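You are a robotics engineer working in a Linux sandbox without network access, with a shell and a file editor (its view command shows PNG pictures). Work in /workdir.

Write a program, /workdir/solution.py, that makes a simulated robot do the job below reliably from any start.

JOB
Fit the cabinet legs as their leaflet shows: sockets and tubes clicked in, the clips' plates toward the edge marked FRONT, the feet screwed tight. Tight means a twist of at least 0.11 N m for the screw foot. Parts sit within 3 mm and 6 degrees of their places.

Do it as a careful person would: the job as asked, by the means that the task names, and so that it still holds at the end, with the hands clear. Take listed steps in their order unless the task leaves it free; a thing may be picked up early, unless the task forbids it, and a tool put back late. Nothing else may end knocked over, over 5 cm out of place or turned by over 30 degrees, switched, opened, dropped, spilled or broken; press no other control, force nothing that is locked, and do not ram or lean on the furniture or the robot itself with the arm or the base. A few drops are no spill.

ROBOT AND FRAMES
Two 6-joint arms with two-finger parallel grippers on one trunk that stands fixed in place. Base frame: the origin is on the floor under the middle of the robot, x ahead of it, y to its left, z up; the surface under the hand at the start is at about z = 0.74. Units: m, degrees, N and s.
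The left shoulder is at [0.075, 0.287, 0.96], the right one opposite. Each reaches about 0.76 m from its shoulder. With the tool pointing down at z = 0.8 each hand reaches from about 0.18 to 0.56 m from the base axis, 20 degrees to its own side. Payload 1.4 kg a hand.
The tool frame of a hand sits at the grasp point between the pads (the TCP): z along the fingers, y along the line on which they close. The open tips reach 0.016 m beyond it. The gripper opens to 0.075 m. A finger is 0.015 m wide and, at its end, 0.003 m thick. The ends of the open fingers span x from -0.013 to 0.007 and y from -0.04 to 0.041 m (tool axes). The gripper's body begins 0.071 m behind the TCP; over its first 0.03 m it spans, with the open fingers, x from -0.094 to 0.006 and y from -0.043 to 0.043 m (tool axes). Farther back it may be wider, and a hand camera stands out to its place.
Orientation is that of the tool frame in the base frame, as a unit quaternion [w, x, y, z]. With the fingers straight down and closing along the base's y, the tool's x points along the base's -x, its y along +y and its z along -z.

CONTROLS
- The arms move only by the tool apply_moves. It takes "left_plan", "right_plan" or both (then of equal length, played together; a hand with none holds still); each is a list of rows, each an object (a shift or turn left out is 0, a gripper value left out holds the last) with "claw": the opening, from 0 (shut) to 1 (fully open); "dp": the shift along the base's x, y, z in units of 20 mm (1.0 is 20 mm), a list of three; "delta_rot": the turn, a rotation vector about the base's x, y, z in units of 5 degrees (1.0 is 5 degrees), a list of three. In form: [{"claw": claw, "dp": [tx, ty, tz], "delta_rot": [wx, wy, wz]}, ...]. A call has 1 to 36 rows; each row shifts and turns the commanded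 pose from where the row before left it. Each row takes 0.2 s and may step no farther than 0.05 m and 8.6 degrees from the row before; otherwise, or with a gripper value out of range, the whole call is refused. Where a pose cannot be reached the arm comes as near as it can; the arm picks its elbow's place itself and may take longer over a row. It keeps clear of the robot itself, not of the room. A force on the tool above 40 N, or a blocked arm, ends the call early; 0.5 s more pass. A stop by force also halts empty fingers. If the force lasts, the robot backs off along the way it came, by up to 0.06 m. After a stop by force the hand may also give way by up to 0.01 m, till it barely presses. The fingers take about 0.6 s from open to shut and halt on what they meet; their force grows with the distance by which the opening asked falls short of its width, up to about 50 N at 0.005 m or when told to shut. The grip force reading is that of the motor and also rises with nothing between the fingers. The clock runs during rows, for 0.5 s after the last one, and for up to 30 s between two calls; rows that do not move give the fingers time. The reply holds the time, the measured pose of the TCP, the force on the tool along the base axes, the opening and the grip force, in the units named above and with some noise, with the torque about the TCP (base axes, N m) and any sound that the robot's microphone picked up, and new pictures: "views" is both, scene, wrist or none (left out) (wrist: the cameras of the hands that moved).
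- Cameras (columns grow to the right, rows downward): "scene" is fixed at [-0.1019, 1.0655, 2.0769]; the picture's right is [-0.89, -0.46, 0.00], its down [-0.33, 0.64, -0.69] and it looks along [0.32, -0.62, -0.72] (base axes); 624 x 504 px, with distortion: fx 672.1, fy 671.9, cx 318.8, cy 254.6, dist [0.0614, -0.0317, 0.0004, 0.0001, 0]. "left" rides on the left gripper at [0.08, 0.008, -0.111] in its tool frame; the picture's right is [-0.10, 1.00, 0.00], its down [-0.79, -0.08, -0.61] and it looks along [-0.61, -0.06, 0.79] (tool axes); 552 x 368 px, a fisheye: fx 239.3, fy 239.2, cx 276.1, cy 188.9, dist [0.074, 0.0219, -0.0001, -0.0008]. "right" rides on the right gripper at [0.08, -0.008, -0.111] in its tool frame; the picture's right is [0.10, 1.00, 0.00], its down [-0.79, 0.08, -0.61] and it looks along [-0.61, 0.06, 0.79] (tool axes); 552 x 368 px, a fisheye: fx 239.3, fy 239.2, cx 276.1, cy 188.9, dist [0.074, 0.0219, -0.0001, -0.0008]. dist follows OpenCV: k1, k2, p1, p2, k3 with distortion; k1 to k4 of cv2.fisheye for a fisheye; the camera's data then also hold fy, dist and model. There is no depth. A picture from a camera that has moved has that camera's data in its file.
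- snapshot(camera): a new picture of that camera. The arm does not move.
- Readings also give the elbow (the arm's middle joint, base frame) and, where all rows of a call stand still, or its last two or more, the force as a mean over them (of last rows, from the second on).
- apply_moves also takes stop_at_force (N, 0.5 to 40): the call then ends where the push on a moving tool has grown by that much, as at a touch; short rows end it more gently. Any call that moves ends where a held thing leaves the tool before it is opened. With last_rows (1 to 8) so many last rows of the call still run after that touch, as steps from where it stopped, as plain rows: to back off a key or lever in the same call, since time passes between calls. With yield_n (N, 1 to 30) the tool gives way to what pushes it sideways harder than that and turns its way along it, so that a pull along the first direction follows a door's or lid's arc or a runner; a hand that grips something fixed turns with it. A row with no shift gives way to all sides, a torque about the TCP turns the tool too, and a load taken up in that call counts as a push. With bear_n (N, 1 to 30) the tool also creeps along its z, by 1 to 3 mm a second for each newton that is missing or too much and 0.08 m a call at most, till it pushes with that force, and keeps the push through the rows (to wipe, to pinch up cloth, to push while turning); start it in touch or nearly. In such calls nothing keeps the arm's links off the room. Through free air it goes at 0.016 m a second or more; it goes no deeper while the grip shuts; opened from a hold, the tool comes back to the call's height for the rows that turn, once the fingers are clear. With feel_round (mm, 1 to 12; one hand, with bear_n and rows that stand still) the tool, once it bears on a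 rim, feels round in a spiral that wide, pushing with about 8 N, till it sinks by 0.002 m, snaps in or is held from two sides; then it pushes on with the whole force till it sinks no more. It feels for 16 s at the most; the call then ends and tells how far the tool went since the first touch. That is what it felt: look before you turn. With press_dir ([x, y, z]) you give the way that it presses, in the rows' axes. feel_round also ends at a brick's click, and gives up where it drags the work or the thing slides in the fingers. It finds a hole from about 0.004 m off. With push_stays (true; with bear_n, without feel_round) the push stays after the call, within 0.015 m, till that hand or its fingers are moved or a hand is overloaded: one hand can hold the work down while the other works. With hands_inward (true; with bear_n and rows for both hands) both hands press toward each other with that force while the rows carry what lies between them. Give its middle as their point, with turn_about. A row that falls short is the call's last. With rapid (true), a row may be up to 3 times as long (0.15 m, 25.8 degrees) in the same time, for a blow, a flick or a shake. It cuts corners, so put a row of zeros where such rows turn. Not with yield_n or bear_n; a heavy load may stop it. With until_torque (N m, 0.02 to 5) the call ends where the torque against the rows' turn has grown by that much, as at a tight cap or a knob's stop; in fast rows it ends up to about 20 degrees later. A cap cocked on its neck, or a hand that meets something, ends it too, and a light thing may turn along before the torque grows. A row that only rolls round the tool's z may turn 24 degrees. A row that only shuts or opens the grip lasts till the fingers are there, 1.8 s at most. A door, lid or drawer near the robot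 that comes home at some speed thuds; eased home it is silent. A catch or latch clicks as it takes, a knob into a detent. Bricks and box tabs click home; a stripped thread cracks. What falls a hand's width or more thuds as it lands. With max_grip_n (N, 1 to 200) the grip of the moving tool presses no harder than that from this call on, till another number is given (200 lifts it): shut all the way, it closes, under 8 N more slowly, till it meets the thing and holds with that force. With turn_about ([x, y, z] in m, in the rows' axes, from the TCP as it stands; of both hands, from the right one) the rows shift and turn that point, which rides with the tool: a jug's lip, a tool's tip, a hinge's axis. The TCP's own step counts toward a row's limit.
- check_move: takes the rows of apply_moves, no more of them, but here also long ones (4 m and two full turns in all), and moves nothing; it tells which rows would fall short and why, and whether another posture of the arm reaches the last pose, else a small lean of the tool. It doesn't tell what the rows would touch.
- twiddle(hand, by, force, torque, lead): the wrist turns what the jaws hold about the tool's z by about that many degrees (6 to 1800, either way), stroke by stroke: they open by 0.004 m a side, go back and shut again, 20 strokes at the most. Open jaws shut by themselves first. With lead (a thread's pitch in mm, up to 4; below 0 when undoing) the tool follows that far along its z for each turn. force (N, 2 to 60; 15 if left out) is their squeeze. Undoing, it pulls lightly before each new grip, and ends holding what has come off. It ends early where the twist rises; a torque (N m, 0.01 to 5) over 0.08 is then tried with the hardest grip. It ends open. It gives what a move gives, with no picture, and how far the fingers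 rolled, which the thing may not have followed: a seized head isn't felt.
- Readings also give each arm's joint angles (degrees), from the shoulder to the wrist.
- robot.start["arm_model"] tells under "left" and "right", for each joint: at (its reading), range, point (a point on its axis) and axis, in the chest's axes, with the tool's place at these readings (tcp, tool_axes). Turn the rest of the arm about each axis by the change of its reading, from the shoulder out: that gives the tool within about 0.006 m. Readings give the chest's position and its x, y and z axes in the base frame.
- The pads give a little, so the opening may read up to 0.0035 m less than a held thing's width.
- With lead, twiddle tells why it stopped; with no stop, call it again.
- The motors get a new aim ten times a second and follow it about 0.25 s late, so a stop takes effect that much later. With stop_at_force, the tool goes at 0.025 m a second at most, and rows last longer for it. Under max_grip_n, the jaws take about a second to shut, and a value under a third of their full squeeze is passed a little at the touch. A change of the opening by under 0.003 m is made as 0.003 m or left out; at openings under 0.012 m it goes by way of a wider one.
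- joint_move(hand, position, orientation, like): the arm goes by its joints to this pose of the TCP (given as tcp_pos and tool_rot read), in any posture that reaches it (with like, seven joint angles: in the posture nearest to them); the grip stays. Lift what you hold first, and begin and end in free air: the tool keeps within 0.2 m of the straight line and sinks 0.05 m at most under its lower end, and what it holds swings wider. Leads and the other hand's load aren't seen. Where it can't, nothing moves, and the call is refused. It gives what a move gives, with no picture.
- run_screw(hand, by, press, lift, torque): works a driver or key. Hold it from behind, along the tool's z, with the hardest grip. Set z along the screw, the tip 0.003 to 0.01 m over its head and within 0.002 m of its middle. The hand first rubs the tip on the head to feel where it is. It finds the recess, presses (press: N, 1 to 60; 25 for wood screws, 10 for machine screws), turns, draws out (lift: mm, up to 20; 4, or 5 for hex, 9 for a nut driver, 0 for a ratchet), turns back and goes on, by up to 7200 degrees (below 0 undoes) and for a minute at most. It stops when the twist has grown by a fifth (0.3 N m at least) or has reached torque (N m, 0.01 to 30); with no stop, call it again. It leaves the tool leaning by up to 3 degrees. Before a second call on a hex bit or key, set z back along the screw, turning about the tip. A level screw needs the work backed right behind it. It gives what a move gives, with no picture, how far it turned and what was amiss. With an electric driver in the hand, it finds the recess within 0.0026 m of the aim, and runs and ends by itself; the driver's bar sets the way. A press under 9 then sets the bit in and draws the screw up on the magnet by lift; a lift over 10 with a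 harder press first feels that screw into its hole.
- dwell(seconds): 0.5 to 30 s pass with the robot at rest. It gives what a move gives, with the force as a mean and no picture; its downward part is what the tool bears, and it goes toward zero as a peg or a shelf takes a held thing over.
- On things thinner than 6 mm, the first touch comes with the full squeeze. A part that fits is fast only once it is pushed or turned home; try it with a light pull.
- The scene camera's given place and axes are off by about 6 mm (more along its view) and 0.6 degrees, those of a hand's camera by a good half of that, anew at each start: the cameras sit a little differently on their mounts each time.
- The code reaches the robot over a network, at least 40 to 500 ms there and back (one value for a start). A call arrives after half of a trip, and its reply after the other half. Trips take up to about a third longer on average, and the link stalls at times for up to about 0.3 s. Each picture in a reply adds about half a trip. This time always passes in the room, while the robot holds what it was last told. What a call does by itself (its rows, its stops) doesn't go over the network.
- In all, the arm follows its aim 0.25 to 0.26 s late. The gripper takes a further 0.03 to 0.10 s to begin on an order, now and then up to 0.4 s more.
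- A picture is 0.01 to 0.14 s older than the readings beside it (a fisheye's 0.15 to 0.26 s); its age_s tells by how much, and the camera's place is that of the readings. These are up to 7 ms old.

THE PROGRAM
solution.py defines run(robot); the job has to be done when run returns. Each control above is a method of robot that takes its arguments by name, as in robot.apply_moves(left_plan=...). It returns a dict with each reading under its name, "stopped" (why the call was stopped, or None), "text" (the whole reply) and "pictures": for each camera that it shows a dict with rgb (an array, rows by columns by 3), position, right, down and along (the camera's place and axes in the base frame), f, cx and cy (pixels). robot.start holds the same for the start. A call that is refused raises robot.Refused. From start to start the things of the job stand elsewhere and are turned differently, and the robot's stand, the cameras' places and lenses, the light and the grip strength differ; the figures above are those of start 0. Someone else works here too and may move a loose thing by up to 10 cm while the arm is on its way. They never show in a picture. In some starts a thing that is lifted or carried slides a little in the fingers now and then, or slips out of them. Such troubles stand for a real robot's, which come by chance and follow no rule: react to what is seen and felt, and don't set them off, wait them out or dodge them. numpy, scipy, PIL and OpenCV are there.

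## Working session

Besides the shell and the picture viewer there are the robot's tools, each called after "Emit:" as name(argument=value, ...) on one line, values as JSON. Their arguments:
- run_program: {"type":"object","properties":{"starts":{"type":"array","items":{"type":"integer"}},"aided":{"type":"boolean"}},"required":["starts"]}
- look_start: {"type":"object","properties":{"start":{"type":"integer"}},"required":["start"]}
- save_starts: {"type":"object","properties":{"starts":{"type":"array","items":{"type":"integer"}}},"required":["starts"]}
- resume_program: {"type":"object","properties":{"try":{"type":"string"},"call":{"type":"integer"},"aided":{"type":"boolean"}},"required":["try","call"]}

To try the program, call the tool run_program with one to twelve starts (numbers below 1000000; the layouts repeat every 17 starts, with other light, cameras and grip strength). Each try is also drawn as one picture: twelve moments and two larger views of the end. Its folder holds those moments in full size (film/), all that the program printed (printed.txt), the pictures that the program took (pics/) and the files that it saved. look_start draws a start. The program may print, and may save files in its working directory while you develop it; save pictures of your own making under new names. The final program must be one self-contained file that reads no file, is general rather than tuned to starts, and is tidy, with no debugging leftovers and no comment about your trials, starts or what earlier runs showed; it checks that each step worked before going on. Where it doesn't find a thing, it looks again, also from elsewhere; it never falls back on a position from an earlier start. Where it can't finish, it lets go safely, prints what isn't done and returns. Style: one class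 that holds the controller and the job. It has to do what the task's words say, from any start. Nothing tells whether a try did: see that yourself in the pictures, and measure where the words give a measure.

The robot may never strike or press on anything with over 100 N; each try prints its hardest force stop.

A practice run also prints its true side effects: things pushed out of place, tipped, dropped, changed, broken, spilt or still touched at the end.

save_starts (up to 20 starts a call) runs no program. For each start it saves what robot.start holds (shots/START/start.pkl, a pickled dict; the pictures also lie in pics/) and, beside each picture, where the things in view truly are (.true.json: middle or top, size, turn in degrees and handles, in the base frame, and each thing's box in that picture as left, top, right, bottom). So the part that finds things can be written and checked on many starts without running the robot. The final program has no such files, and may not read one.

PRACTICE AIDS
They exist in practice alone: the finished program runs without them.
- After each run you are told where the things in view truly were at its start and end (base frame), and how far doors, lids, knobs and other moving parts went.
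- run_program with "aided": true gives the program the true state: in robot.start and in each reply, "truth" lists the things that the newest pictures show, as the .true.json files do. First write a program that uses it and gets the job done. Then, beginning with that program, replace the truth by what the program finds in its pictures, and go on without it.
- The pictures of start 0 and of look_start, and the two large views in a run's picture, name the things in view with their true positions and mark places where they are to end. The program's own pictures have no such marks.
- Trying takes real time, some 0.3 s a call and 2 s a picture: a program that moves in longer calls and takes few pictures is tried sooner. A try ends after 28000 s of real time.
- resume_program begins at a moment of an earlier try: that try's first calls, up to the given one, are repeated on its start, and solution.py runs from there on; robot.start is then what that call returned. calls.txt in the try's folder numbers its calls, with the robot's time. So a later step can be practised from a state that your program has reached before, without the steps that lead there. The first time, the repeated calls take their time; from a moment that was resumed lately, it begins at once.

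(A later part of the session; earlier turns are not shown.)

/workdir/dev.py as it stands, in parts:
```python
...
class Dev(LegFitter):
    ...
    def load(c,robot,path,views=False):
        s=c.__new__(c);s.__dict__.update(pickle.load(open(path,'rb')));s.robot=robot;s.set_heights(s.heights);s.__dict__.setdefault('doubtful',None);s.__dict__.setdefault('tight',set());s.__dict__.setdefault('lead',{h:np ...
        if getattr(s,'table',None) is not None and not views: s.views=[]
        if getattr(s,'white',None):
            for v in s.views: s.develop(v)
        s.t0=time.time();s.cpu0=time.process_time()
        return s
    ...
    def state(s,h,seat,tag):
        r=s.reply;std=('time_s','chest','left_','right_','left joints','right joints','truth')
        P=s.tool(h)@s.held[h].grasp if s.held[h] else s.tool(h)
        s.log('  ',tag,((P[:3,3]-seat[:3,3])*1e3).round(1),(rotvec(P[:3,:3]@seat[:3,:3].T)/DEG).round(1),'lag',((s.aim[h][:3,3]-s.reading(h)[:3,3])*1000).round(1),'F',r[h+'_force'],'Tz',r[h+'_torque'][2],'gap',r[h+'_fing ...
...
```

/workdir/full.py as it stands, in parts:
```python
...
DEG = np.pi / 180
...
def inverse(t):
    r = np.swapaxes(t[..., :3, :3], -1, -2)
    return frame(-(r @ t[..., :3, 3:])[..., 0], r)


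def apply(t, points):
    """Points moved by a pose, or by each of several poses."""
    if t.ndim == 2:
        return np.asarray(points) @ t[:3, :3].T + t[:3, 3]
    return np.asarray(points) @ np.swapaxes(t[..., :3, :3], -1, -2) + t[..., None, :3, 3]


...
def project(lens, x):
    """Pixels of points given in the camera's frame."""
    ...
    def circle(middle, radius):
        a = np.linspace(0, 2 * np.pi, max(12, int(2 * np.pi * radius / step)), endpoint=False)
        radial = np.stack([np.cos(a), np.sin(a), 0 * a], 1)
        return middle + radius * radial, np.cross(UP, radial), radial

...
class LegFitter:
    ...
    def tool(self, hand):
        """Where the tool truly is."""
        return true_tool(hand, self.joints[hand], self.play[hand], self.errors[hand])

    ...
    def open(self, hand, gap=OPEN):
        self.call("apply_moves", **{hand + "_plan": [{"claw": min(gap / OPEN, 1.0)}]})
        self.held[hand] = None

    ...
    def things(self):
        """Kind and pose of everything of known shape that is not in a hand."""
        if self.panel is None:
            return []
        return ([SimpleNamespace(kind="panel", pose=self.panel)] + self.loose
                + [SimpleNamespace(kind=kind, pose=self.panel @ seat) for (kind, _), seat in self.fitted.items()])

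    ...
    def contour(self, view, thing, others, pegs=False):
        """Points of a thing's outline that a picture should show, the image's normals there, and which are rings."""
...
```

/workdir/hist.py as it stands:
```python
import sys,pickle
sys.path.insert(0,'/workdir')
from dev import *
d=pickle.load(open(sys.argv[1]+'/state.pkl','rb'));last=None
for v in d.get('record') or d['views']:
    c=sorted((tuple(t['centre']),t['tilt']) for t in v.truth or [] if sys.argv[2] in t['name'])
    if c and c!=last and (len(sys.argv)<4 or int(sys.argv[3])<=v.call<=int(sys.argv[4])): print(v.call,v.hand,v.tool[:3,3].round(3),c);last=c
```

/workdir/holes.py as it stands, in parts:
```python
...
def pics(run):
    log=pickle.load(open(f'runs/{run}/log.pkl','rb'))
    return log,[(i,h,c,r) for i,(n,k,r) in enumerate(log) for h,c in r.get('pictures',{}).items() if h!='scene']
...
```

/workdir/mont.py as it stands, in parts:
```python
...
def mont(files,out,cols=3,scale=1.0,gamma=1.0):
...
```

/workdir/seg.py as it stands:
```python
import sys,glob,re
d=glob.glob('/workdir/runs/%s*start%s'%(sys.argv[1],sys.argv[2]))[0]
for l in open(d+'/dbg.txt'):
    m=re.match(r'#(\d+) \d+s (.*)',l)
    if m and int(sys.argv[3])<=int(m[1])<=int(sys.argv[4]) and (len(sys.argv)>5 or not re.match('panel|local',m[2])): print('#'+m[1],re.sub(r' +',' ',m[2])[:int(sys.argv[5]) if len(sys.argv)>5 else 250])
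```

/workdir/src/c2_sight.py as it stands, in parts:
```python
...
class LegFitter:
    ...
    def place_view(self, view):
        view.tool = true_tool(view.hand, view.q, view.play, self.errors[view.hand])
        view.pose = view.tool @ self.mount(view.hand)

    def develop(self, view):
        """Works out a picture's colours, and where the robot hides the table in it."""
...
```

View /workdir/runs/028_start57/film.png

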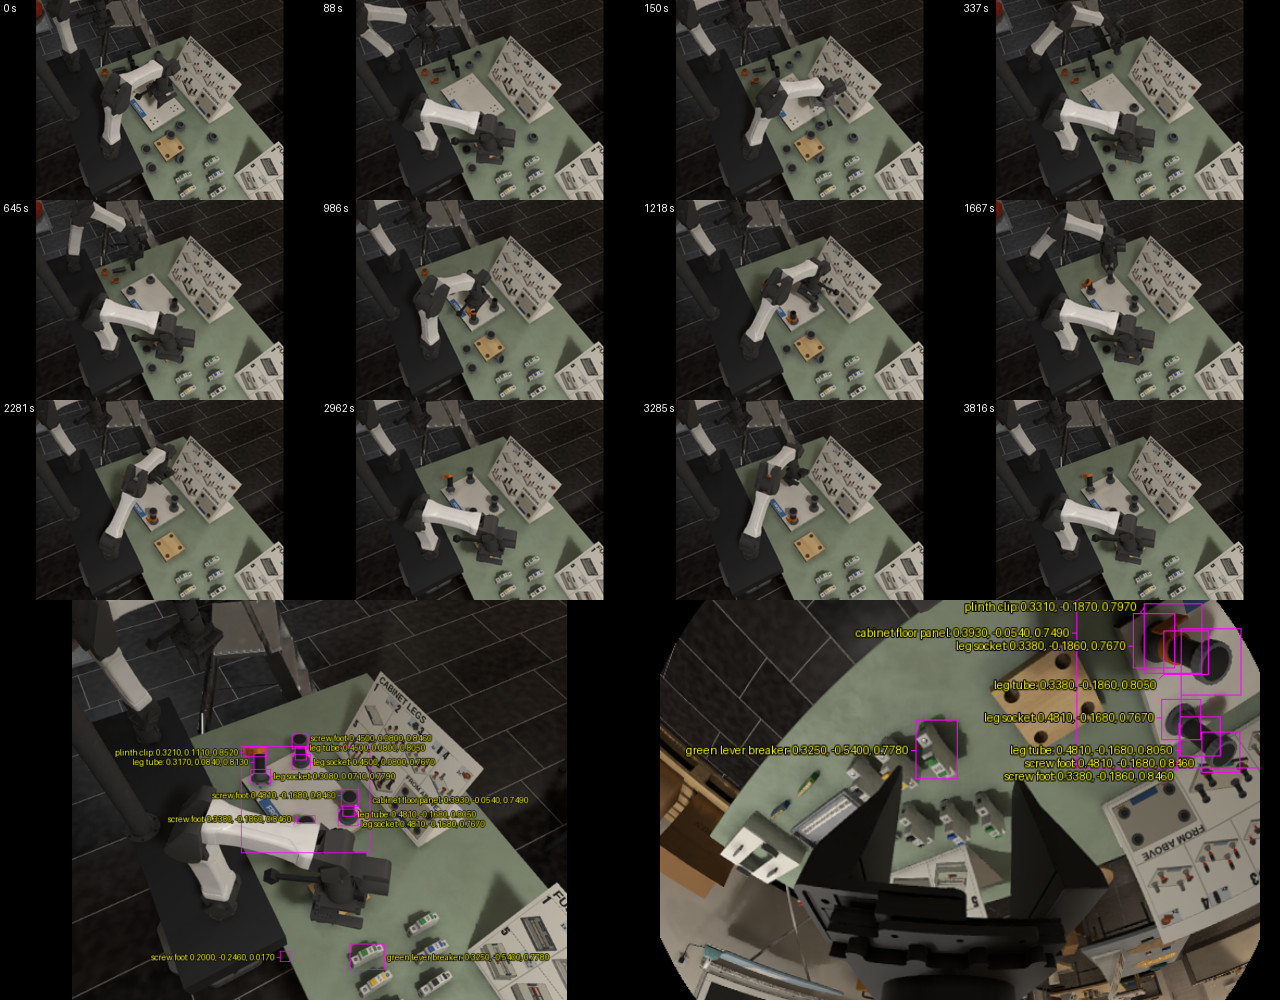

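```bash
cd /workdir && python3 seg.py 028 58 222 246 200; echo; python3 seg.py 028 60 296 318 200; echo; python3 seg.py 028 59 80 135 170 | grep -v "panel\|local"; python3 seg.py 028 59 505 530 200
```

```text
#222 load 0.51 0.7 0.5 -0.6 3.0 -0.4 -0.1
#222 pegs 0.50 3.0
#224 load 0.52 0.7 0.3 -0.0 1.0 0.3 -0.0
#224 panel 0.84 [-1.7 2.4 -0.3 0.1 -0.1 0.7]
#224 local 0.82 -0.0 -0.0 -0.0 0.0 -0.0 0.0
#228  start [ 0.1 -0.4 12.4] [-0.1 0. 0. ] lag [-0.3 -1.5 1.4] F [3.5, -3.9, 0.4] Tz 0.0 gap 0.0368 
#229  offered [-1.1 0.7 5.2] [ 0.1 0.1 -0.1] lag [ 2.1 -1.4 -5.6] F [-1.6, 2.8, 6.8] Tz -0.08 gap 0.0368 
#230 load 0.48 -1.0 -2.3 -1.0 -2.4 0.5 -0.0
#230 panel 0.81 [ 1.3 -1.4 -1. 0.1 0.1 -0.1]
#230 local 0.63 0.0 -0.0 -0.0 0.0 -0.0 0.0
#230  MISFIT socket [-0.4 -0.5 5.5] [0.5 8.2] 0.0
#231  push 6 [-0.9 0.8 0.2] [-2.3 0.6 -0.6] lag [ -5.9 15.7 -20.8] F [-4.9, 8.6, 12.5] Tz -0.07 gap 0.0368 
#232  push 12 [-1.7 3.7 -3.6] [-1.8 0.9 -0.3] lag [-13.7 31.6 -32.7] F [-1.6, 0.6, 16.4] Tz -0.01 gap 0.0368 
#233  push 18 [-3.8 6.5 -9.2] [-1.4 1.1 -0.4] lag [-22.4 46.4 -41.4] F [-1.9, 2.6, 24.2] Tz 0.04 gap 0.0368 
#234  push 24 [ -5.9 9.2 -15.6] [-0.8 1.5 -0.4] lag [-31.9 64.6 -48.2] F [4.0, -3.9, 25.9] Tz -0.09 gap 0.0368 
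#235  push 29 [ -6. 9.8 -17.1] [-0.7 1.5 -0.3] lag [-39.1 78.4 -52.1] F [-1.4, 1.3, 27.4] Tz -0.12 gap 0.0368 
#236 STOP left [ 372.5 -212.4 776.4] lag [0. 0. 0.] F [-2.4, 4.7, 14.4] T [0.55, 0.08, -0.04] gap 0.037 47.0 ['heard: snap', 'stops so far: 1, the hardest at 42 N', 'stopped in row 3 (left hand): the force
#236  push 34 [-0.6 1.5 -6.1] [-3. 0. -0.4] lag [0. 0. 0.] F [-2.4, 4.7, 14.4] Tz -0.04 gap 0.037 ['heard: snap', 'stops so far: 1, the hardest at 42 N', 'stopped in row 3 (left hand): the force on the too
#240 panel 0.83 [ 1.3 0. 0.6 0.1 0. -0.2]
#240 local 0.6 0.0 -0.0 -0.0 0.0 0.0 0.0
#240 INSPECT socket 1 0.66 -0.3 -0.0 -0.4 -0.0 0.0 -0.0
#240 plan tube 2 left 0.5 20
#243 pick left tube [0.4689 0.1116 0.7401] 0.78 -1.1 -1.3 -0.6 -0.0 0.3 0.0
#245 lowered [-0.7 0.3 -0.2]

#296  offered [ 2.6 -6.8 11. ] [-1.6 -0.7 -0.4] lag [-2.3 2.8 -8.2] F [-7.2, 10.6, 5.5] Tz 0.03 gap 0.0364 
#297 load 0.6 -0.1 -0.0 -0.1 0.5 0.3 -0.0
#297 panel 0.67 [ 1.6 -1.8 -1.4 -0.1 0. -0.2]
#297 local 0.68 -0.0 -0.1 -0.0 0.0 -0.0 0.0
#297  MISFIT socket [ 4.6 -5.7 10.2] [ 5.7 -10.1] -0.3
#305  start [-1.7 0.1 14.5] [-0.3 -0.1 0. ] lag [-0. 2.2 -1.4] F [-5.9, 9.3, 0.0] Tz -0.06 gap 0.0364 
#306  offered [-0. -1.9 7.2] [-0.9 -0.7 -0.2] lag [ 1.4 3.9 -7.5] F [-7.2, 11.5, 5.9] Tz -0.1 gap 0.0364 
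#307 load 0.57 0.1 0.1 0.0 0.4 0.1 0.0
#307 panel 0.68 [-2.1 1.3 -1.2 0.1 0.2 0.2]
#307 local 0.59 0.1 -0.0 0.0 -0.0 0.0 0.0
#307  MISFIT socket [ 0.3 -2.6 6.8] [-1.7 5.2] -0.2
#308  push 6 [-0.8 1.2 -0.9] [ 0.2 -0.9 -92.2] lag [ -7.6 19.3 -30. ] F [-1.8, 3.0, 14.9] Tz -0.02 gap 0.0364 
#309  push 12 [-3.4 4.7 -7.8] [ 0.2 -0.1 -92.1] lag [-19.8 40.4 -49.7] F [2.1, -1.4, 16.5] Tz -0.17 gap 0.0364 
#310  push 18 [ -4.8 6.2 -11.5] [ 0.3 0.9 -92.2] lag [-32.2 62.7 -68.2] F [-1.7, 2.9, 22.0] Tz -0.2 gap 0.0364 
#311  push 24 [ -7.4 7.6 -17.7] [ 0.3 1.3 -92.3] lag [-39.5 82.8 -76.1] F [0.4, -1.5, 21.3] Tz -0.32 gap 0.0364 
#312 STOP left [ 407.6 -254.3 775.1] lag [0. 0. 0.] F [-6.4, 13.5, 14.9] T [0.22, 0.0, -0.08] gap 0.0364 53.8 ['heard: snap', 'stops so far: 1', 'stopped in row 3 (left hand): the arm was blocked; the comm
#312  push 29 [-3.3 1.5 -6.4] [ -0. -1.8 -92.5] lag [0. 0. 0.] F [-6.4, 13.5, 14.9] Tz -0.08 gap 0.0364 ['heard: snap', 'stops so far: 1', 'stopped in row 3 (left hand): the arm was blocked; the commanded 
#316 panel 0.64 [-0.3 0.1 -0.7 0. -0.1 -0.1]
#316 local 0.61 0.0 -0.0 0.0 -0.0 0.0 -0.0
#316 INSPECT socket 1 0.55 -0.2 -0.1 -0.4 -0.0 0.0 -0.0
#316 plan tube 2 right 1.3 30

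#87 blue [np.float64(-0.06167400881057269), np.float64(0.36792452830188677)]
#87 found {'socket': 0, 'tube': 0, 'foot': 1, 'clip': 0, 'block': 0} [0.81, 0.88, 0.88, 0.88, 0.86, 0.84, 0.78, 0.78, 0.77, 0.73, 0.77, 0.77, 0.75, 0.74]
#99 search 0.17 6 {'socket': 0, 'tube': 0, 'foot': 0, 'clip': 0, 'block': 0}
#99 plan socket 2 left 0.4 30
#103 pick left socket [0.4865 0.1006 0.7407] 0.59 1.8 0.4 0.2 -0.1 0.1 0.0
#105 lowered [ 2.5 -0.2 -1.1]
#108 load 0.58 -1.8 -2.5 -1.1 -0.7 0.4 -0.0
#108 pegs 0.51 1.5
#110 load 0.57 0.3 -0.1 -0.3 -0.2 -0.0 0.0
#114  start [ 0. -0.3 11.6] [-0.2 0. -0.3] lag [ 0.2 -2.2 1.2] F [3.7, -3.8, -1.5] Tz 0.06 gap 0.0361 
#115  offered [ 1. -0.4 6. ] [-0.1 -0.1 -0.1] lag [ 0.9 -0.2 -6.9] F [-5.9, 6.1, 7.9] Tz 0.02 gap 0.0361 
#116 load 0.55 0.3 -0.2 0.2 -0.1 -0.9 0.0
#116  MISFIT socket [ 2. -0.5 8.5] [ 1.5 -1. ] -0.1
#124  start [-0.9 0.5 12.6] [ 0. 0. -0.] lag [-1.3 1.8 -1.4] F [-7.4, 7.3, 0.2] Tz -0.05 gap 0.0361 
#125  offered [0.5 0.7 6.1] [ 0.2 -0.5 -0.1] lag [ 0.1 -0.5 -7.6] F [2.6, -5.9, 10.6] Tz -0.04 gap 0.0361 
#126 load 0.55 -0.1 -0.0 0.1 0.0 -0.0 -0.0
#126  MISFIT socket [0.5 0.5 8.3] [-0.3 -0.1] -0.1
#129  start [-0.6 0.5 12.3] [ 0. -0.1 -0.1] lag [-1.8 0.5 0. ] F [-3.0, 3.2, -0.8] Tz -0.08 gap 0.0361 
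#130  offered [-0.6 0.6 6.5] [-0. -0.1 0. ] lag [ 0.1 -2. -8. ] F [3.4, -6.2, 10.6] Tz 0.0 gap 0.0361 
#131 load 0.54 -0.1 -0.1 -0.1 -0.3 0.2 0.0
#131  MISFIT socket [0.2 0.9 8.4] [-0.5 0.3] 0.1
#133  start [-0.6 0.3 12.6] [-0.1 0.1 3. ] lag [ 0. 2.2 -0.8] F [-3.6, 3.9, 0.4] Tz -0.03 gap 0.0361 
#134  offered [1.3 0.1 6.1] [ 0.6 -0.5 3. ] lag [ 0.2 0.2 -7.5] F [-1.7, 1.2, 8.1] Tz 0.01 gap 0.0361 
#135 load 0.55 -0.2 -0.1 -0.0 -0.2 0.1 0.0
#135  MISFIT socket [2.7 0.1 8. ] [ 1.6 -0.7] 3.0
#505  push 18 [ 0.5 0.6 -3.3] [ 0.1 -0. -91.7] lag [ 0.2 5.2 -8.9] F [-1.0, 0.6, 14.9] Tz -0.13 gap 0.0407 
#506 load 0.45 -0.2 0.0 0.6 -0.0 -0.1 -0.2
#506 panel 0.79 [-0.9 0.2 -3.1 -0.3 0.4 -0.1]
#506 local 0.75 0.0 -0.0 0.1 -0.0 0.0 0.0
#506  MISFIT clip [-0.2 -0.1 -0.4] [-51.5 8.2] -0.0
#510 panel 0.81 [ 0.8 0.8 1.1 -0.1 -0.1 0. ]
#510 local 0.8 0.0 0.0 -0.1 -0.0 -0.0 -0.0
#510 INSPECT clip 0 0.55 0.0 -0.2 -0.5 -0.0 0.1 -0.4
#510 plan clip 1 left 2.0 -0
#513 gone clip [0.2192 0.0788 0.7408] {'grey': np.float64(0.26720587901286774), 'orange': np.float64(0.0), 'wood': np.float64(0.0), 'white': np.float64(0.00034313725061274516), 'green': np.float64(0.739754
#513 pick left clip [0.2192 0.0788 0.7408] 0.02 0.0 0.0 0.0 0.0 0.0 0.0
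#525 panel 0.77 [-1.2 -0.6 0.5 -0.1 -0. 0.1]
#525 search 0.17 6 {'socket': 0, 'tube': 0, 'foot': 0, 'clip': 0, 'block': 0}
#525 plan clip 1 None
#525 plan clip 1 None
#525 plan clip 1 None
#525 plan clip 1 None
#525 plan clip 1 None
#525 plan clip 1 None
#526 END {'socket': [], 'tube': [], 'clip': [1], 'foot': [2, 3, 0, 1]}
#526 saved state cpu 163 real 1183
```

```bash
cd /workdir && python3 seg.py 028 60 130 212 150 | grep -v "local"; python3 seg.py 028 60 530 700 150 | grep -v "local"; python3 hist.py runs/028_start59 clip 0 600 | cut -c1-200
```

```text
#130  start [ 0.9 1.2 12.2] [-0.1 -0. 3. ] lag [1.6 3.3 1. ] F [4.5, 2.8, 0.3] Tz 0.0 gap 0.0367 
#131  offered [-0.4 1.3 6.3] [-0.1 0.1 2.8] lag [ 1.4 3.3 -8.2] F [-3.3, -1.1, 12.5] Tz -0.02 gap 0.0367 
#132 load 0.53 0.2 0.1 -0.1 -0.0 -0.2 0.0
#132 panel 0.76 [-0.2 -0.5 -2.5 -0.3 -0.2 0.1]
#132  MISFIT socket [-0.4 -0.7 8.8] [-0.7 -0.8] 2.8
#140  start [-2. 1.5 7. ] [-0.7 0.9 -3. ] lag [0.1 0.5 3. ] F [9.3, 6.0, -0.1] Tz -0.06 gap 0.0367 
#141  offered [ 5.2 4.5 13.4] [ 0.2 -1.1 -3. ] lag [ -1.9 0.6 -10.8] F [-8.0, -4.1, 13.2] Tz -0.02 gap 0.0367 
#142 load 0.56 -0.2 0.0 0.2 0.1 0.5 -0.0
#142 panel 0.08 [ 1.4 1.5 0. 0. -0.1 1.6]
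#142 PANEL UNSEEN
#145 load 0.67 -0.2 0.8 -0.7 -0.4 -0.1 0.0
#152  put [-0.1 -0.3 -1.2] [ 0.1 -0.4 -0.1] lag [ 2.1 0.5 -2.7] F [-3.2, 0.1, 2.2] Tz -0.05 gap 0.0367 
#166 panel 0.82 [ 4.5 -2.8 -0.6 -0.1 0. 0.1]
#166 search 0.17 6 {'socket': 0, 'tube': 0, 'foot': 0, 'clip': 0, 'block': 0}
#166 plan socket 2 right 0.5 30
#169 pick right socket [ 0.4429 -0.1002 0.7569] 0.63 -2.0 0.1 -0.8 -0.0 -0.0 0.0
#172 lowered [-0.4 -0.5 -0.4]
#175 load 0.59 1.9 1.5 -1.0 0.0 0.0 -0.0
#175 pegs 0.39 -1.5
#177 load 0.61 0.9 0.3 -0.3 0.1 -0.1 -0.0
#177 panel 0.84 [-3.5 0.8 -0.6 -0.1 -0.1 -0. ]
#180  start [-0. -0. 12.1] [ 0. -0.1 -0.1] lag [-1.7 -1.8 1.2] F [8.7, 5.9, -0.1] Tz -0.03 gap 0.0367 
#181  offered [-0.3 -0.6 7.4] [-0.3 -0.1 0.1] lag [ 1.1 1.1 -8.1] F [2.1, 1.4, 12.6] Tz 0.0 gap 0.0367 
#182 load 0.55 0.3 -0.0 -0.2 -0.0 0.4 -0.0
#182 panel 0.81 [ 0.2 0.3 -2. -0.4 -0.1 -0. ]
#182  MISFIT socket [-0.3 -0.2 8.7] [-0.7 -0.2] 0.2
#185  start [ 0.5 -0.1 12.7] [-0. -0.1 0. ] lag [-2.5 0.6 -2.4] F [-10.7, -6.0, 0.3] Tz 0.03 gap 0.0367 
#186  offered [0.5 0.1 5.3] [-0. -0.1 0.1] lag [-0. 3.2 -6.9] F [-1.0, -1.1, 7.0] Tz 0.19 gap 0.0367 
#187 load 0.54 0.9 -0.2 0.1 -0.3 -1.9 0.0
#187 panel 0.8 [-0.3 -0.6 -1.8 -0.2 -0.1 0. ]
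#187  MISFIT socket [ 1.6 -0.1 6.6] [-1.9 -0.3] 0.2
#188  push 6 [-0.7 -0.4 0.8] [-1.7 -0.6 88.5] lag [-10.5 -0.6 -14.2] F [-9.3, -6.3, 12.6] Tz 0.15 gap 0.0367 
#189  push 12 [-1.9 -0.8 -3. ] [-1.7 -0.8 88.6] lag [-18.4 -3.7 -15.9] F [3.6, 2.4, 14.4] Tz 0.11 gap 0.0367 
#190  push 18 [-3.5 -2.1 -6. ] [-1.7 -0.3 88.5] lag [-32. -9.2 -24.1] F [-2.0, -2.6, 21.0] Tz 0.19 gap 0.0367 ['heard: snap']
#194 panel 0.86 [ 0.9 0.6 -0.3 -0.1 -0. -0. ]
#194 INSPECT socket 2 0.74 0.1 -0.1 -1.0 0.1 0.1 -0.0
#194 plan socket 3 right 1.6 50
#197 pick right socket [ 0.6989 -0.4349 0.74 ] 0.21 0.0 0.0 0.0 0.0 0.0 0.0
#209 panel 0.78 [ 2. -0.8 0.5 -0.1 0.2 0.2]
#209 search 0.17 6 {'socket': 0, 'tube': 0, 'foot': 0, 'clip': 0, 'block': 0}
#209 plan socket 3 right 1.7 50
#212 pick right socket [ 0.7022 -0.4337 0.7365] 0.52 0.9 1.6 -2.0 0.3 -0.0 -0.0
#530 load 0.57 0.1 -0.2 -0.1 -0.0 0.1 -0.4
#530 panel 0.72 [ 0.1 0. -2.4 -0.2 0.1 -0. ]
#530  MISFIT clip [ 0.7 0.4 -1.1] [-44.5 -26. ] -0.3
#534 panel 0.73 [ 0.1 -0.2 -0.1 0.1 0. -0.1]
#534 INSPECT clip 1 0.56 0.1 0.0 0.7 -0.0 0.1 -0.2
#534 plan foot 2 right 1.9 30
#537 pick right foot [ 0.4663 -0.5333 0.7387] 0.56 0.0 1.6 -0.1 -0.1 -0.0 -0.0
#539 lowered [-0.3 0.9 -0.5]
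#542 load 0.59 1.0 -1.6 0.0 -1.3 -0.3 -0.0
#544 load 0.65 0.5 0.4 -0.1 0.2 -0.2 -0.0
#544 panel 0.27 [ 5.5 2.9 -1.7 -0.1 -0. 2.9]
#544 PANEL UNSEEN
#546 load 0.64 0.3 -1.3 -0.4 -0.7 -0.1 0.0
#549  put [-1.3 0.2 -0.8] [-0.1 -0. 0.2] lag [ 1.6 1.4 -4.3] F [2.8, 1.8, 4.3] Tz -0.06 gap 0.047 ['stops so far: 1']
#563 panel 0.69 [-0.5 -0.1 0.3 0.1 0.2 0. ]
#563 search 0.17 6 {'socket': 0, 'tube': 0, 'foot': 0, 'clip': 0, 'block': 0}
#563 plan foot 2 right 1.9 30
#566 pick right foot [ 0.3178 -0.293 0.7397] 0.56 2.0 1.1 -0.2 -0.1 0.1 0.0
#568 lowered [0.7 0.6 0.5]
#571 load 0.69 0.6 -1.9 -0.7 -2.0 0.1 -0.0
#573 load 0.64 0.4 -0.6 -0.3 -0.1 -0.2 -0.0
#575  put [-0.8 0. -1. ] [-0.3 0.2 0. ] lag [ 0.9 1.7 -3.8] F [-5.1, -3.9, 4.2] Tz 0.0 gap 0.047 ['stops so far: 1']
#577 plan foot 2 right 1.9 30
#580 pick right foot [ 0.3411 -0.3812 0.7388] 0.61 1.8 0.6 -0.3 -0.1 0.1 0.0
#582 lowered [ 1.4 0.9 -0.8]
#585 load 0.7 0.5 -1.7 -0.3 -1.7 0.5 -0.0
#587 load 0.65 0.2 -0.2 -0.1 -0.4 -0.0 0.0
#591  put [-0.3 -0.6 -1. ] [-0. -0.1 0.1] lag [ 1.2 0.8 -3. ] F [1.2, 1.2, 4.5] Tz -0.02 gap 0.0468 ['stops so far: 1']
#593 plan foot 2 right 1.9 30
#596 pick right foot [ 0.3725 -0.5198 0.7391] 0.76 -0.2 0.1 -0.3 -0.0 -0.2 0.0
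#598 lowered [-0.1 -0.8 -0.1]
#601 load 0.69 1.8 0.6 -0.6 -0.2 -1.9 -0.0
#603 load 0.62 0.0 -0.2 0.0 -0.4 -0.1 0.0
#606  put [ 0. 0.4 -0.7] [-0. -0.1 0. ] lag [-0.1 2. -2.7] F [0.5, -0.1, 4.5] Tz 0.07 gap 0.0465 ['stops so far: 1']
#608 plan foot 2 right 1.9 30
#611 pick right foot [ 0.5221 -0.1826 0.7575] 0.72 -0.3 0.2 -0.0 -0.1 -0.2 0.0
#614 lowered [-0.3 -0.6 1.9]
#617 load 0.68 0.9 0.2 -1.1 -0.8 -1.3 0.0
#619 load 0.71 -0.1 -0.5 0.1 -0.6 0.1 -0.0
#621  put [-0.6 -0.4 -1.4] [-0. 0.1 0.1] lag [ 2. -0. -2.8] F [0.6, 1.0, 5.5] Tz 0.08 gap 0.047 ['stops so far: 1']
#623 plan foot 2 right 1.9 30
#626 pick right foot [ 0.4126 -0.1557 0.757 ] 0.77 -2.4 0.8 -1.0 0.2 -0.5 0.0
#628 lowered [-0.6 1.5 -0.6]
#631 load 0.69 0.4 1.0 -0.4 -0.1 -0.0 -0.0
#633 load 0.63 -0.1 -0.3 0.0 -0.1 -0.0 0.0
#633 panel 0.75 [ 0.6 -1.7 -3.6 -1. -0.5 0.4]
#640  start [ 2. -0.1 23.7] [ 0.3 -0.5 -0. ] lag [-0.1 2.1 0.5] F [4.6, 2.1, 9.7] Tz 0.01 gap 0.047 ['stops so far: 1']
#641  offered [ 9.3 4.6 15.2] [ 1. -1.8 -0. ] lag [-7. -3.3 -4.9] F [0.0, 0.3, 12.8] Tz 0.04 gap 0.047 ['stops so far: 1']
#642 load 0.66 -4.9 -3.1 0.9 -5.6 10.1 0.1
#642 panel 0.69 [-2.4 3.9 -1.9 -0.5 -0.1 -0.2]
#642  MISFIT foot [ 0.7 -0.1 13. ] [-6.4 -4.4] 30.1
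#645 panel 0.11 [-0.9 1.5 0.8 0.1 0. -0.2]
#645 PANEL UNSEEN
#657 panel 0.63 [ 1.4 -1.4 0.7 -0.1 -0. -0.1]
#657 search 0.17 6 {'socket': 0, 'tube': 0, 'foot': 0, 'clip': 0, 'block': 0}
#660 panel 0.71 [ 2.6 -5.1 -3.7 -2.2 -1. 0.1]
#660 INSPECT foot 2 0.69 0.5 0.2 11.2 -0.1 -0.0 0.0
#665 lowered [-0.4 -4.1 -3.2]
#670 panel 0.05 [-0.5 2.6 -0.7 0.1 -0.1 0.8]
#670 PANEL UNSEEN
#682 panel 0.64 [-2.8 4.7 0. 0.1 0.1 -0.1]
#682 search 0.17 6 {'socket': 0, 'tube': 0, 'foot': 0, 'clip': 0, 'block': 0}
#685 panel 0.06 [0.3 2.8 1. 0. 0.1 0.9]
#685 PANEL UNSEEN
#697 panel 0.59 [ 0.6 0.2 -0. 0.3 0.1 -0.1]
#697 search 0.17 6 {'socket': 0, 'tube': 0, 'foot': 0, 'clip': 0, 'block': 0}
#700 panel 0.06 [-2.7 -0.2 -2.9 0.1 -0.3 1.4]
#700 PANEL UNSEEN
0 left [0.274 0.027 0.957] [((0.219, 0.082, 0.751), 0), ((0.231, 0.191, 0.751), 0)]
496 left [0.245 0.193 0.796] [((0.219, 0.082, 0.751), 0), ((0.231, 0.191, 0.786), 0)]
498 left [ 0.295 -0.029  0.883] [((0.219, 0.082, 0.751), 0), ((0.285, -0.023, 0.873), 0)]
502 left [ 0.294 -0.03   0.864] [((0.219, 0.082, 0.751), 0), ((0.284, -0.024, 0.854), 0)]
506 left [ 0.294 -0.03   0.805] [((0.219, 0.082, 0.751), 0), ((0.284, -0.024, 0.797), 0)]
513 left [0.22  0.078 0.797] [((0.195, 0.003, 0.751), 0), ((0.284, -0.024, 0.797), 0)]
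```

```bash
cd /workdir && cat mont.py; ls runs/028_start60/o | grep -E "^(142|544|645|660|670|685)_"; python3 - <<'E'
import sys;sys.path.insert(0,'/workdir')
from dev import *
d=pickle.load(open('runs/028_start60/state.pkl','rb'))
for v in d['record']:
    if v.call in (100,132,142,177,544,633,642,645,660,670,685,700,825,830): print(v.call,v.hand,v.tool[:3,3].round(3),(v.q/DEG).round(1),v.play.round(1))
for m in d['moves']:
    if 128<=m[0]<=142 or 632<=m[0]<=646 or 658<=m[0]<=670: print(m[0],m[-1][-3:],'cmd',(m[4][-1]/DEG).round(1),'lag',((m[4][-1]-m[6])/DEG).round(1),m[7])
print((d['errors']['right'][:6]/DEG).round(1))
E
```

```text
import cv2,sys,numpy as np
def mont(files,out,cols=3,scale=1.0,gamma=1.0):
    ims=[]
    for f in files:
        im=cv2.imread(f) if isinstance(f,str) else f
        if gamma!=1: im=(255*(im/255.)**gamma).astype(np.uint8)
        im=cv2.resize(im,None,fx=scale,fy=scale,interpolation=cv2.INTER_CUBIC if scale>1 else cv2.INTER_AREA)
        if isinstance(f,str): cv2.putText(im,f.split('/')[-1][:-4],(3,14),0,.5,(0,255,255),1)
        ims.append(im)
    h=max(i.shape[0] for i in ims);w=max(i.shape[1] for i in ims)
    rows=(len(ims)+cols-1)//cols
    o=np.zeros((rows*h,min(cols,len(ims))*w,3),np.uint8)
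    for k,i in enumerate(ims): o[k//cols*h:k//cols*h+i.shape[0],k%cols*w:k%cols*w+i.shape[1]]=i
    cv2.imwrite(out,o)
if __name__=='__main__':
    mont(sys.argv[4:],'/workdir/pics/m.png',int(sys.argv[1]),float(sys.argv[2]),float(sys.argv[3]))
142_13.png
142_14.png
544_119.png
544_120.png
645_140.png
660_141.png
660_142.png
670_143.png
685_144.png
132 right [ 0.563 -0.015  0.794] [ 28.3  69.4  39.6  52.5 103.1  23.9] [ 1. -1.  1. -1.  1.  1.]
142 right [ 0.568 -0.012  0.8  ] [ 28.7  75.   26.7  60.9 105.7  29.4] [ 0.3 -1.   1.  -1.   1.  -0.3]
177 right [ 0.559 -0.019  0.81 ] [ 28.8  63.3  48.4  48.2 105.5  25.9] [ 1.  1. -1.  1.  1.  1.]
544 right [ 0.556 -0.019  0.899] [26.6 61.  32.9 63.7 90.8 -1.3] [ 1.  1. -1.  1. -1. -1.]
633 right [ 0.558 -0.018  0.905] [26.6 59.  35.8 61.3 91.  -0.8] [ 1.  1. -1.  1.  1.  1.]
642 right [ 0.566 -0.014  0.875] [26.5 59.2 42.5 53.2 90.5 -1.1] [ 0.9  1.   1.  -1.   0.1  1. ]
645 right [ 0.557 -0.02   0.888] [26.3 62.3 32.6 63.4 90.4 -1. ] [-1.   1.  -1.   1.  -0.7  1. ]
660 right [ 0.564 -0.02   0.911] [ 20.3  62.2  30.1  66.7  59.3 -47.9] [ 1.  1. -1.  1. -1. -1.]
670 right [ 0.567 -0.021  0.926] [ 20.1  54.4  42.8  57.4  59.4 -48.5] [-0.2 -1.   1.  -1.  -1.  -1. ]
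685 right [ 0.556 -0.021  0.912] [ 20.3  60.3  33.5  66.3  58.4 -47.7] [ 1.  1. -1. -1. -1.  1.]
700 right [ 0.56  -0.022  0.909] [ 20.1  61.   32.8  66.3  59.2 -48.1] [-1.  1. -1.  1. -1. -1.]
825 right [ 0.56  -0.022  0.913] [ 20.2  60.8  32.2  66.6  59.2 -47.8] [-1.  1. -1.  1. -1. -1.]
128 ['settle', 'glide', 'steer'] cmd [ 28.3  69.6  37.7  53.4 103.5  24.1] lag [-0.  -0.8  1.4 -1.3  0.4  0.6] None
129 ['settle', 'glide', 'steer'] cmd [ 28.2  69.6  37.8  53.4 102.4  24.2] lag [ 0.   0.  -0.2 -0.5 -0.4  0.6] None
130 ['offer', 'glide', 'steer'] cmd [ 28.3  70.4  39.5  51.3 102.2  24.3] lag [-0.1  0.9  0.  -1.3 -0.9  0.3] None
132 ['rise', 'glide', 'steer'] cmd [ 28.3  68.9  37.3  55.5 102.6  24.2] lag [ 0.  -0.4 -0.5  1.  -0.4  0.5] None
133 ['settle', 'glide', 'steer'] cmd [ 28.7  73.5  30.1  60.  105.9  30.4] lag [ 0.1  0.5 -1.6  0.9  0.5  0.4] None
134 ['settle', 'glide', 'steer'] cmd [ 28.8  73.6  30.1  60.1 106.   29.4] lag [ 0.  -0.1  0.5 -0.2  0.2 -0.4] None
135 ['settle', 'glide', 'steer'] cmd [ 28.6  73.1  30.4  58.9 104.8  29.1] lag [ 0.1  0.3 -0.3  0.5 -0.2 -0.3] None
136 ['settle', 'glide', 'steer'] cmd [ 28.7  73.5  30.2  60.  105.7  30.3] lag [-0.1  0.4 -0.1  0.2  0.4  0.4] None
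137 ['settle', 'glide', 'steer'] cmd [ 28.6  73.6  30.1  58.9 106.   29.9] lag [-0.1 -0.5  1.4 -1.5  0.5  0. ] None
138 ['settle', 'glide', 'steer'] cmd [ 28.6  73.1  30.4  58.9 105.3  29.5] lag [-0.1  0.4 -0.5  0.2 -0.1 -0.5] None
139 ['settle', 'glide', 'steer'] cmd [ 28.6  73.5  30.2  60.  104.8  29.2] lag [-0.1 -1.4  2.2 -1.3 -0.5 -0.6] None
140 ['offer', 'glide', 'steer'] cmd [ 28.6  73.2  32.8  56.4 104.7  29.2] lag [-0.2  0.7  1.  -1.2 -1.1 -0.5] None
142 ['rise', 'glide', 'steer'] cmd [ 28.7  73.   28.5  61.1 105.3  29.1] lag [-0.1 -1.4  2.3 -2.5 -0.4 -0.2] None
633 ['settle', 'glide', 'steer'] cmd [26.4 59.5 40.3 57.  90.  -1.8] lag [ 0.1  0.8 -0.6 -0.3 -0.4 -0.4] None
634 ['settle', 'glide', 'steer'] cmd [26.5 59.5 40.1 58.2 89.8 -2. ] lag [ 0.1  0.7 -0.5  0.8 -0.5 -0.3] None
635 ['settle', 'glide', 'steer'] cmd [26.5 59.5 40.  58.2 90.7 -0.7] lag [ 0.1  0.6 -0.6  0.9  0.1  0.7] None
636 ['settle', 'glide', 'steer'] cmd [26.6 59.5 40.  58.2 90.6 -0.6] lag [ 0.2 -0.   0.8  0.   0.1  0.8] None
637 ['settle', 'glide', 'steer'] cmd [26.5 59.  40.3 57.  90.7 -0.6] lag [ 0.1 -0.3  0.7 -0.7  0.2  0.7] None
638 ['settle', 'glide', 'steer'] cmd [26.5 58.9 40.4 56.9 90.6 -0.5] lag [ 0.1 -0.4  0.7 -0.6  0.1  0.7] None
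639 ['settle', 'glide', 'steer'] cmd [26.5 58.9 40.3 56.9 90.6 -0.5] lag [ 0.2  0.2 -0.5  0.2  0.1  0.8] None
640 ['offer', 'glide', 'steer'] cmd [26.5 59.1 43.5 54.2 90.7 -0.5] lag [ 0.1 -0.1  0.9  1.   0.3  0.6] None
643 ['rise', 'glide', 'steer'] cmd [26.4 63.4 28.1 65.7 90.7 -0.7] lag [ 0.1 -0.9 -0.4 -0.5  0.3  0.3] None
645 ['travel', 'swing', 'steer'] cmd [ 4.9 34.4 89.8 63.  72.9 83. ] lag [-1.3 -0.5  2.6 -1.9 -2.3 -0.9] None
658 ['travel', 'swing', 'steer'] cmd [ 20.3  60.8  32.6  65.   58.6 -48.6] lag [-0.  -1.1  2.  -1.4 -0.8 -0.7] None
660 ['settle', 'glide', 'steer'] cmd [ 20.3  64.8  28.6  68.7  58.3 -48.9] lag [ 0.  -0.5  1.6 -0.3 -0.4 -0.1] None
661 ['settle', 'glide', 'steer'] cmd [ 20.3  64.4  28.9  67.5  59.5 -47.6] lag [ 0.1 -0.9  2.1 -0.7  0.7  0.5] None
662 ['settle', 'glide', 'steer'] cmd [ 20.3  64.3  28.9  67.5  59.5 -47.3] lag [ 0.1  0.2 -0.5  0.1  0.7  0.5] None
663 ['settle', 'glide', 'steer'] cmd [ 20.3  64.8  28.7  68.7  59.5 -48.4] lag [ 0.1  0.7 -0.9  1.1  0.7 -0. ] None
664 ['lower', 'glide', 'steer'] cmd [ 20.3  62.2  38.7  59.8  59.5 -47.6] lag [ 0.2  0.  -0.7 -0.5 -0.7  0.8] None
666 ['rise', 'glide', 'steer'] cmd [ 20.1  66.4  23.2  72.9  59.6 -47.9] lag [ 0.  -1.8  2.  -3.2 -0.5  0.3] None
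668 ['travel', 'swing', 'steer'] cmd [ 20.3  56.9  39.5  61.8  58.5 -48.7] lag [ 0.1  2.4 -3.1  4.3 -1.  -0.2] None
670 ['travel', 'swing', 'steer'] cmd [ 31.1  49.7  60.5  75.6 104.6 -96.6] lag [-0.6 -1.1  0.7 -0.7 -0.3 -2.8] None
[ 3.  -0.3 -0.3 -5.4 -0.3  2.7]
```

```bash
cd /workdir/runs/028_start60/o && python3 /workdir/mont.py 3 1.3 1 142_14.png 544_120.png 645_140.png 660_141.png 670_143.png 685_144.png; ls ../pics | wc -l; ls ../pics | grep -E "^0?(544|645|670)"
```

```text
738
670_right.json
670_right.png
```

View /workdir/pics/m.png

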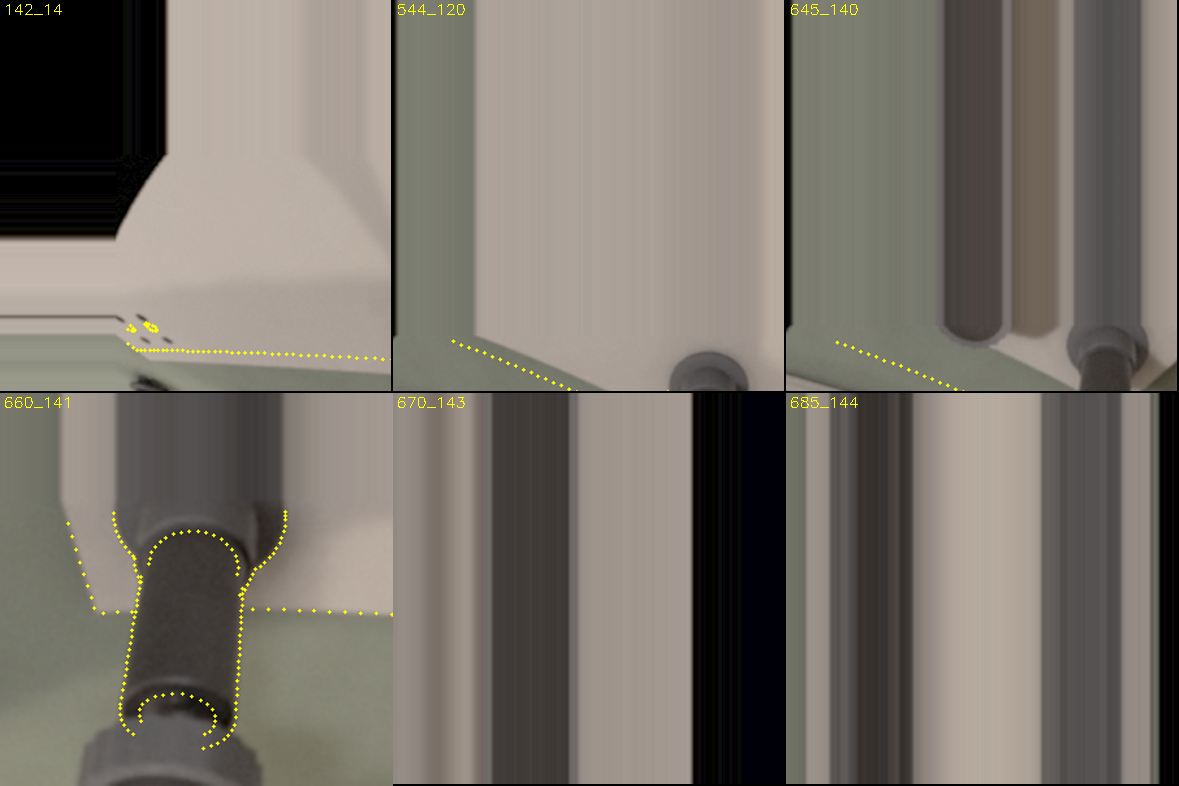

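```bash
cd /workdir && ls runs/028_start60/pics | grep png | sed -n '120,135p' | tr '\n' ' '; python3 - <<'E'
import sys;sys.path.insert(0,'/workdir')
from dev import *
d=pickle.load(open('runs/028_start60/state.pkl','rb'))
print([v.call for v in d['record'][115:135]])
E
sed -n '668,672p' runs/028_start60/calls.txt; cat runs/028_start60/pics/670_right.json; python3 -c "
import pickle
d=pickle.load(open('/workdir/shots/0/start.pkl','rb'));print([(j['at'],j['range']) for j in d['arm_model']['right']['joints']] if 'joints' in d['arm_model']['right'] else d['arm_model']['right'])"
```

```text
1376_right.png 1378_right.png 1380_right.png 1382_right.png 1384_right.png 1386_right.png 1389_right.png 138_right.png 1391_right.png 1393_right.png 1395_right.png 1397_right.png 1399_right.png 1401_right.png 1404_right.png 1406_right.png [472, 477, 479, 488, 498, 502, 506, 510, 515, 517, 526, 530, 534, 537, 542, 544, 546, 553, 555, 557]
668 1269.8 s apply_moves
669 1272.1 s apply_moves
670 1272.2 s snapshot
671 1276.4 s apply_moves
672 1276.5 s snapshot
{"position": [0.343, -0.0632, 0.8665], "right": [-0.9985, 0.0544, -0.0035], "down": [0.0227, 0.4732, 0.8807], "along": [0.0496, 0.8793, -0.4737], "f": 239.3, "cx": 276.1, "cy": 188.9, "fy": 239.2, "dist": [0.074, 0.0219, -0.0001, -0.0008], "model": "fisheye", "age_s": 0.237}{'at': [-32.29, 4.74, 0.0, 91.21, 83.8, 90.57, -31.68], 'range': [[-148.0, 173.0], [-88.0, 118.0], [0.0, 0.0], [2.0, 175.0], [-88.0, 88.0], [2.0, 178.0], [-118.0, 118.0]], 'point': [[0.06, -0.3, -0.0409], [0.0769, -0.3107, 0.0], [0.0769, -0.3107, 0.0], [0.0954, -0.3223, 0.2631], [0.3066, -0.4558, 0.2974], [0.3403, -0.4771, 0.2236], [0.3068, -0.4564, 0.1881]], 'axis': [[0.0, 0.0, 1.0], [0.5342, 0.8454, 0.0], [0.0, 0.0, 0.0], [0.5342, 0.8454, 0.0], [0.5342, 0.8454, 0.0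], [-0.8454, 0.5342, -0.0045], [-0.0016, -0.0108, -0.9999]], 'slides': [False, False, False, False, False, False, False], 'tcp': [0.2626, -0.4573, 0.0572], 'tool_axes': [[-0.9999, 0.0107, 0.0014], [0.0107, 0.9999, -0.0108], [-0.0016, -0.0108, -0.9999]]}
```

```bash
cd /workdir && ls runs/028_start60/pics | grep png | sort -n | awk -F_ '$1>520 && $1<700' | tr '\n' ' '; echo; grep snapshot runs/028_start60/calls.txt | awk '$1>520 && $1<700 {printf "%s ",$1}'; echo; cat runs/028_start60/pics/545_right.json
```

```text
523_left.png 526_left.png 535_left.png 545_left.png 549_left.png 553_left.png 558_right.png 563_right.png 565_right.png 574_right.png 578_right.png 582_right.png 585_right.png 591_right.png 593_right.png 595_right.png 602_right.png 604_right.png 606_right.png 608_right.png 610_right.png 612_right.png 616_right.png 621_right.png 623_right.png 630_right.png 635_right.png 637_right.png 647_right.png 652_right.png 654_right.png 662_right.png 668_right.png 670_right.png 678_right.png 683_right.png 685_right.png 694_right.png 697_right.png 699_right.png 
526 530 534 537 542 544 546 553 555 557 559 561 563 566 571 573 580 585 587 596 601 603 611 617 619 626 631 633 642 645 647 649 651 653 655 657 660 670 672 674 676 678 680 682 685 687 689 691 693 695 697 cat: runs/028_start60/pics/545_right.json: No such file or directory
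```

```bash
cd /workdir && cat > rv.py <<'E'
import sys,glob,json;sys.path.insert(0,'/workdir')
from dev import *
import mont
def load(run,start):
    d=glob.glob('/workdir/runs/%s*start%s'%(run,start))[0]
    s=Dev.load(None,d+'/state.pkl');s.dir=d
    s.pics=sorted([f for f in glob.glob(d+'/pics/*.png') if not f.split('/')[-1].startswith('000')],key=lambda f:int(f.split('/')[-1].split('_')[0]))
    s.rec=[r for r in s.record if r.call>0]
    assert len(s.pics)==len(s.rec),(len(s.pics),len(s.rec))
    return s
def view(s,call):
    i=[r.call for r in s.rec].index(call);r=s.rec[i]
    v=SimpleNamespace(hand=r.hand,rgb=cv2.imread(s.pics[i])[...,::-1].copy(),lens=s.lens[r.hand],q=r.q,play=r.play,gap=r.gap,seen=None,truth=r.truth,call=call)
    s.place_view(v);s.develop(v);return v
def full(s,v,things,k=1.5):
    im=cv2.resize((255*(v.rgb/255.)**.7).astype(np.uint8),None,fx=k,fy=k,interpolation=cv2.INTER_CUBIC)[...,::-1].copy()
    for t in things:
        for x,y in (project(v.lens,apply(inverse(v.pose),s.contour(v,t,list(things))[0]))+.5)*k-.5: cv2.circle(im,(int(round(x)),int(round(y))),1,(0,255,255),-1)
    cv2.putText(im,str(v.call),(3,14),0,.5,(0,255,255),1)
    return im
if __name__=='__main__':
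    s=load(*sys.argv[1:3]);mont.mont([full(s,view(s,int(c)),s.things(),1.2) for c in sys.argv[3:]],'/workdir/pics/m.png',2)
E
python3 rv.py 028 60 544 633 645 660 670 685
```

```text
(no output)
```

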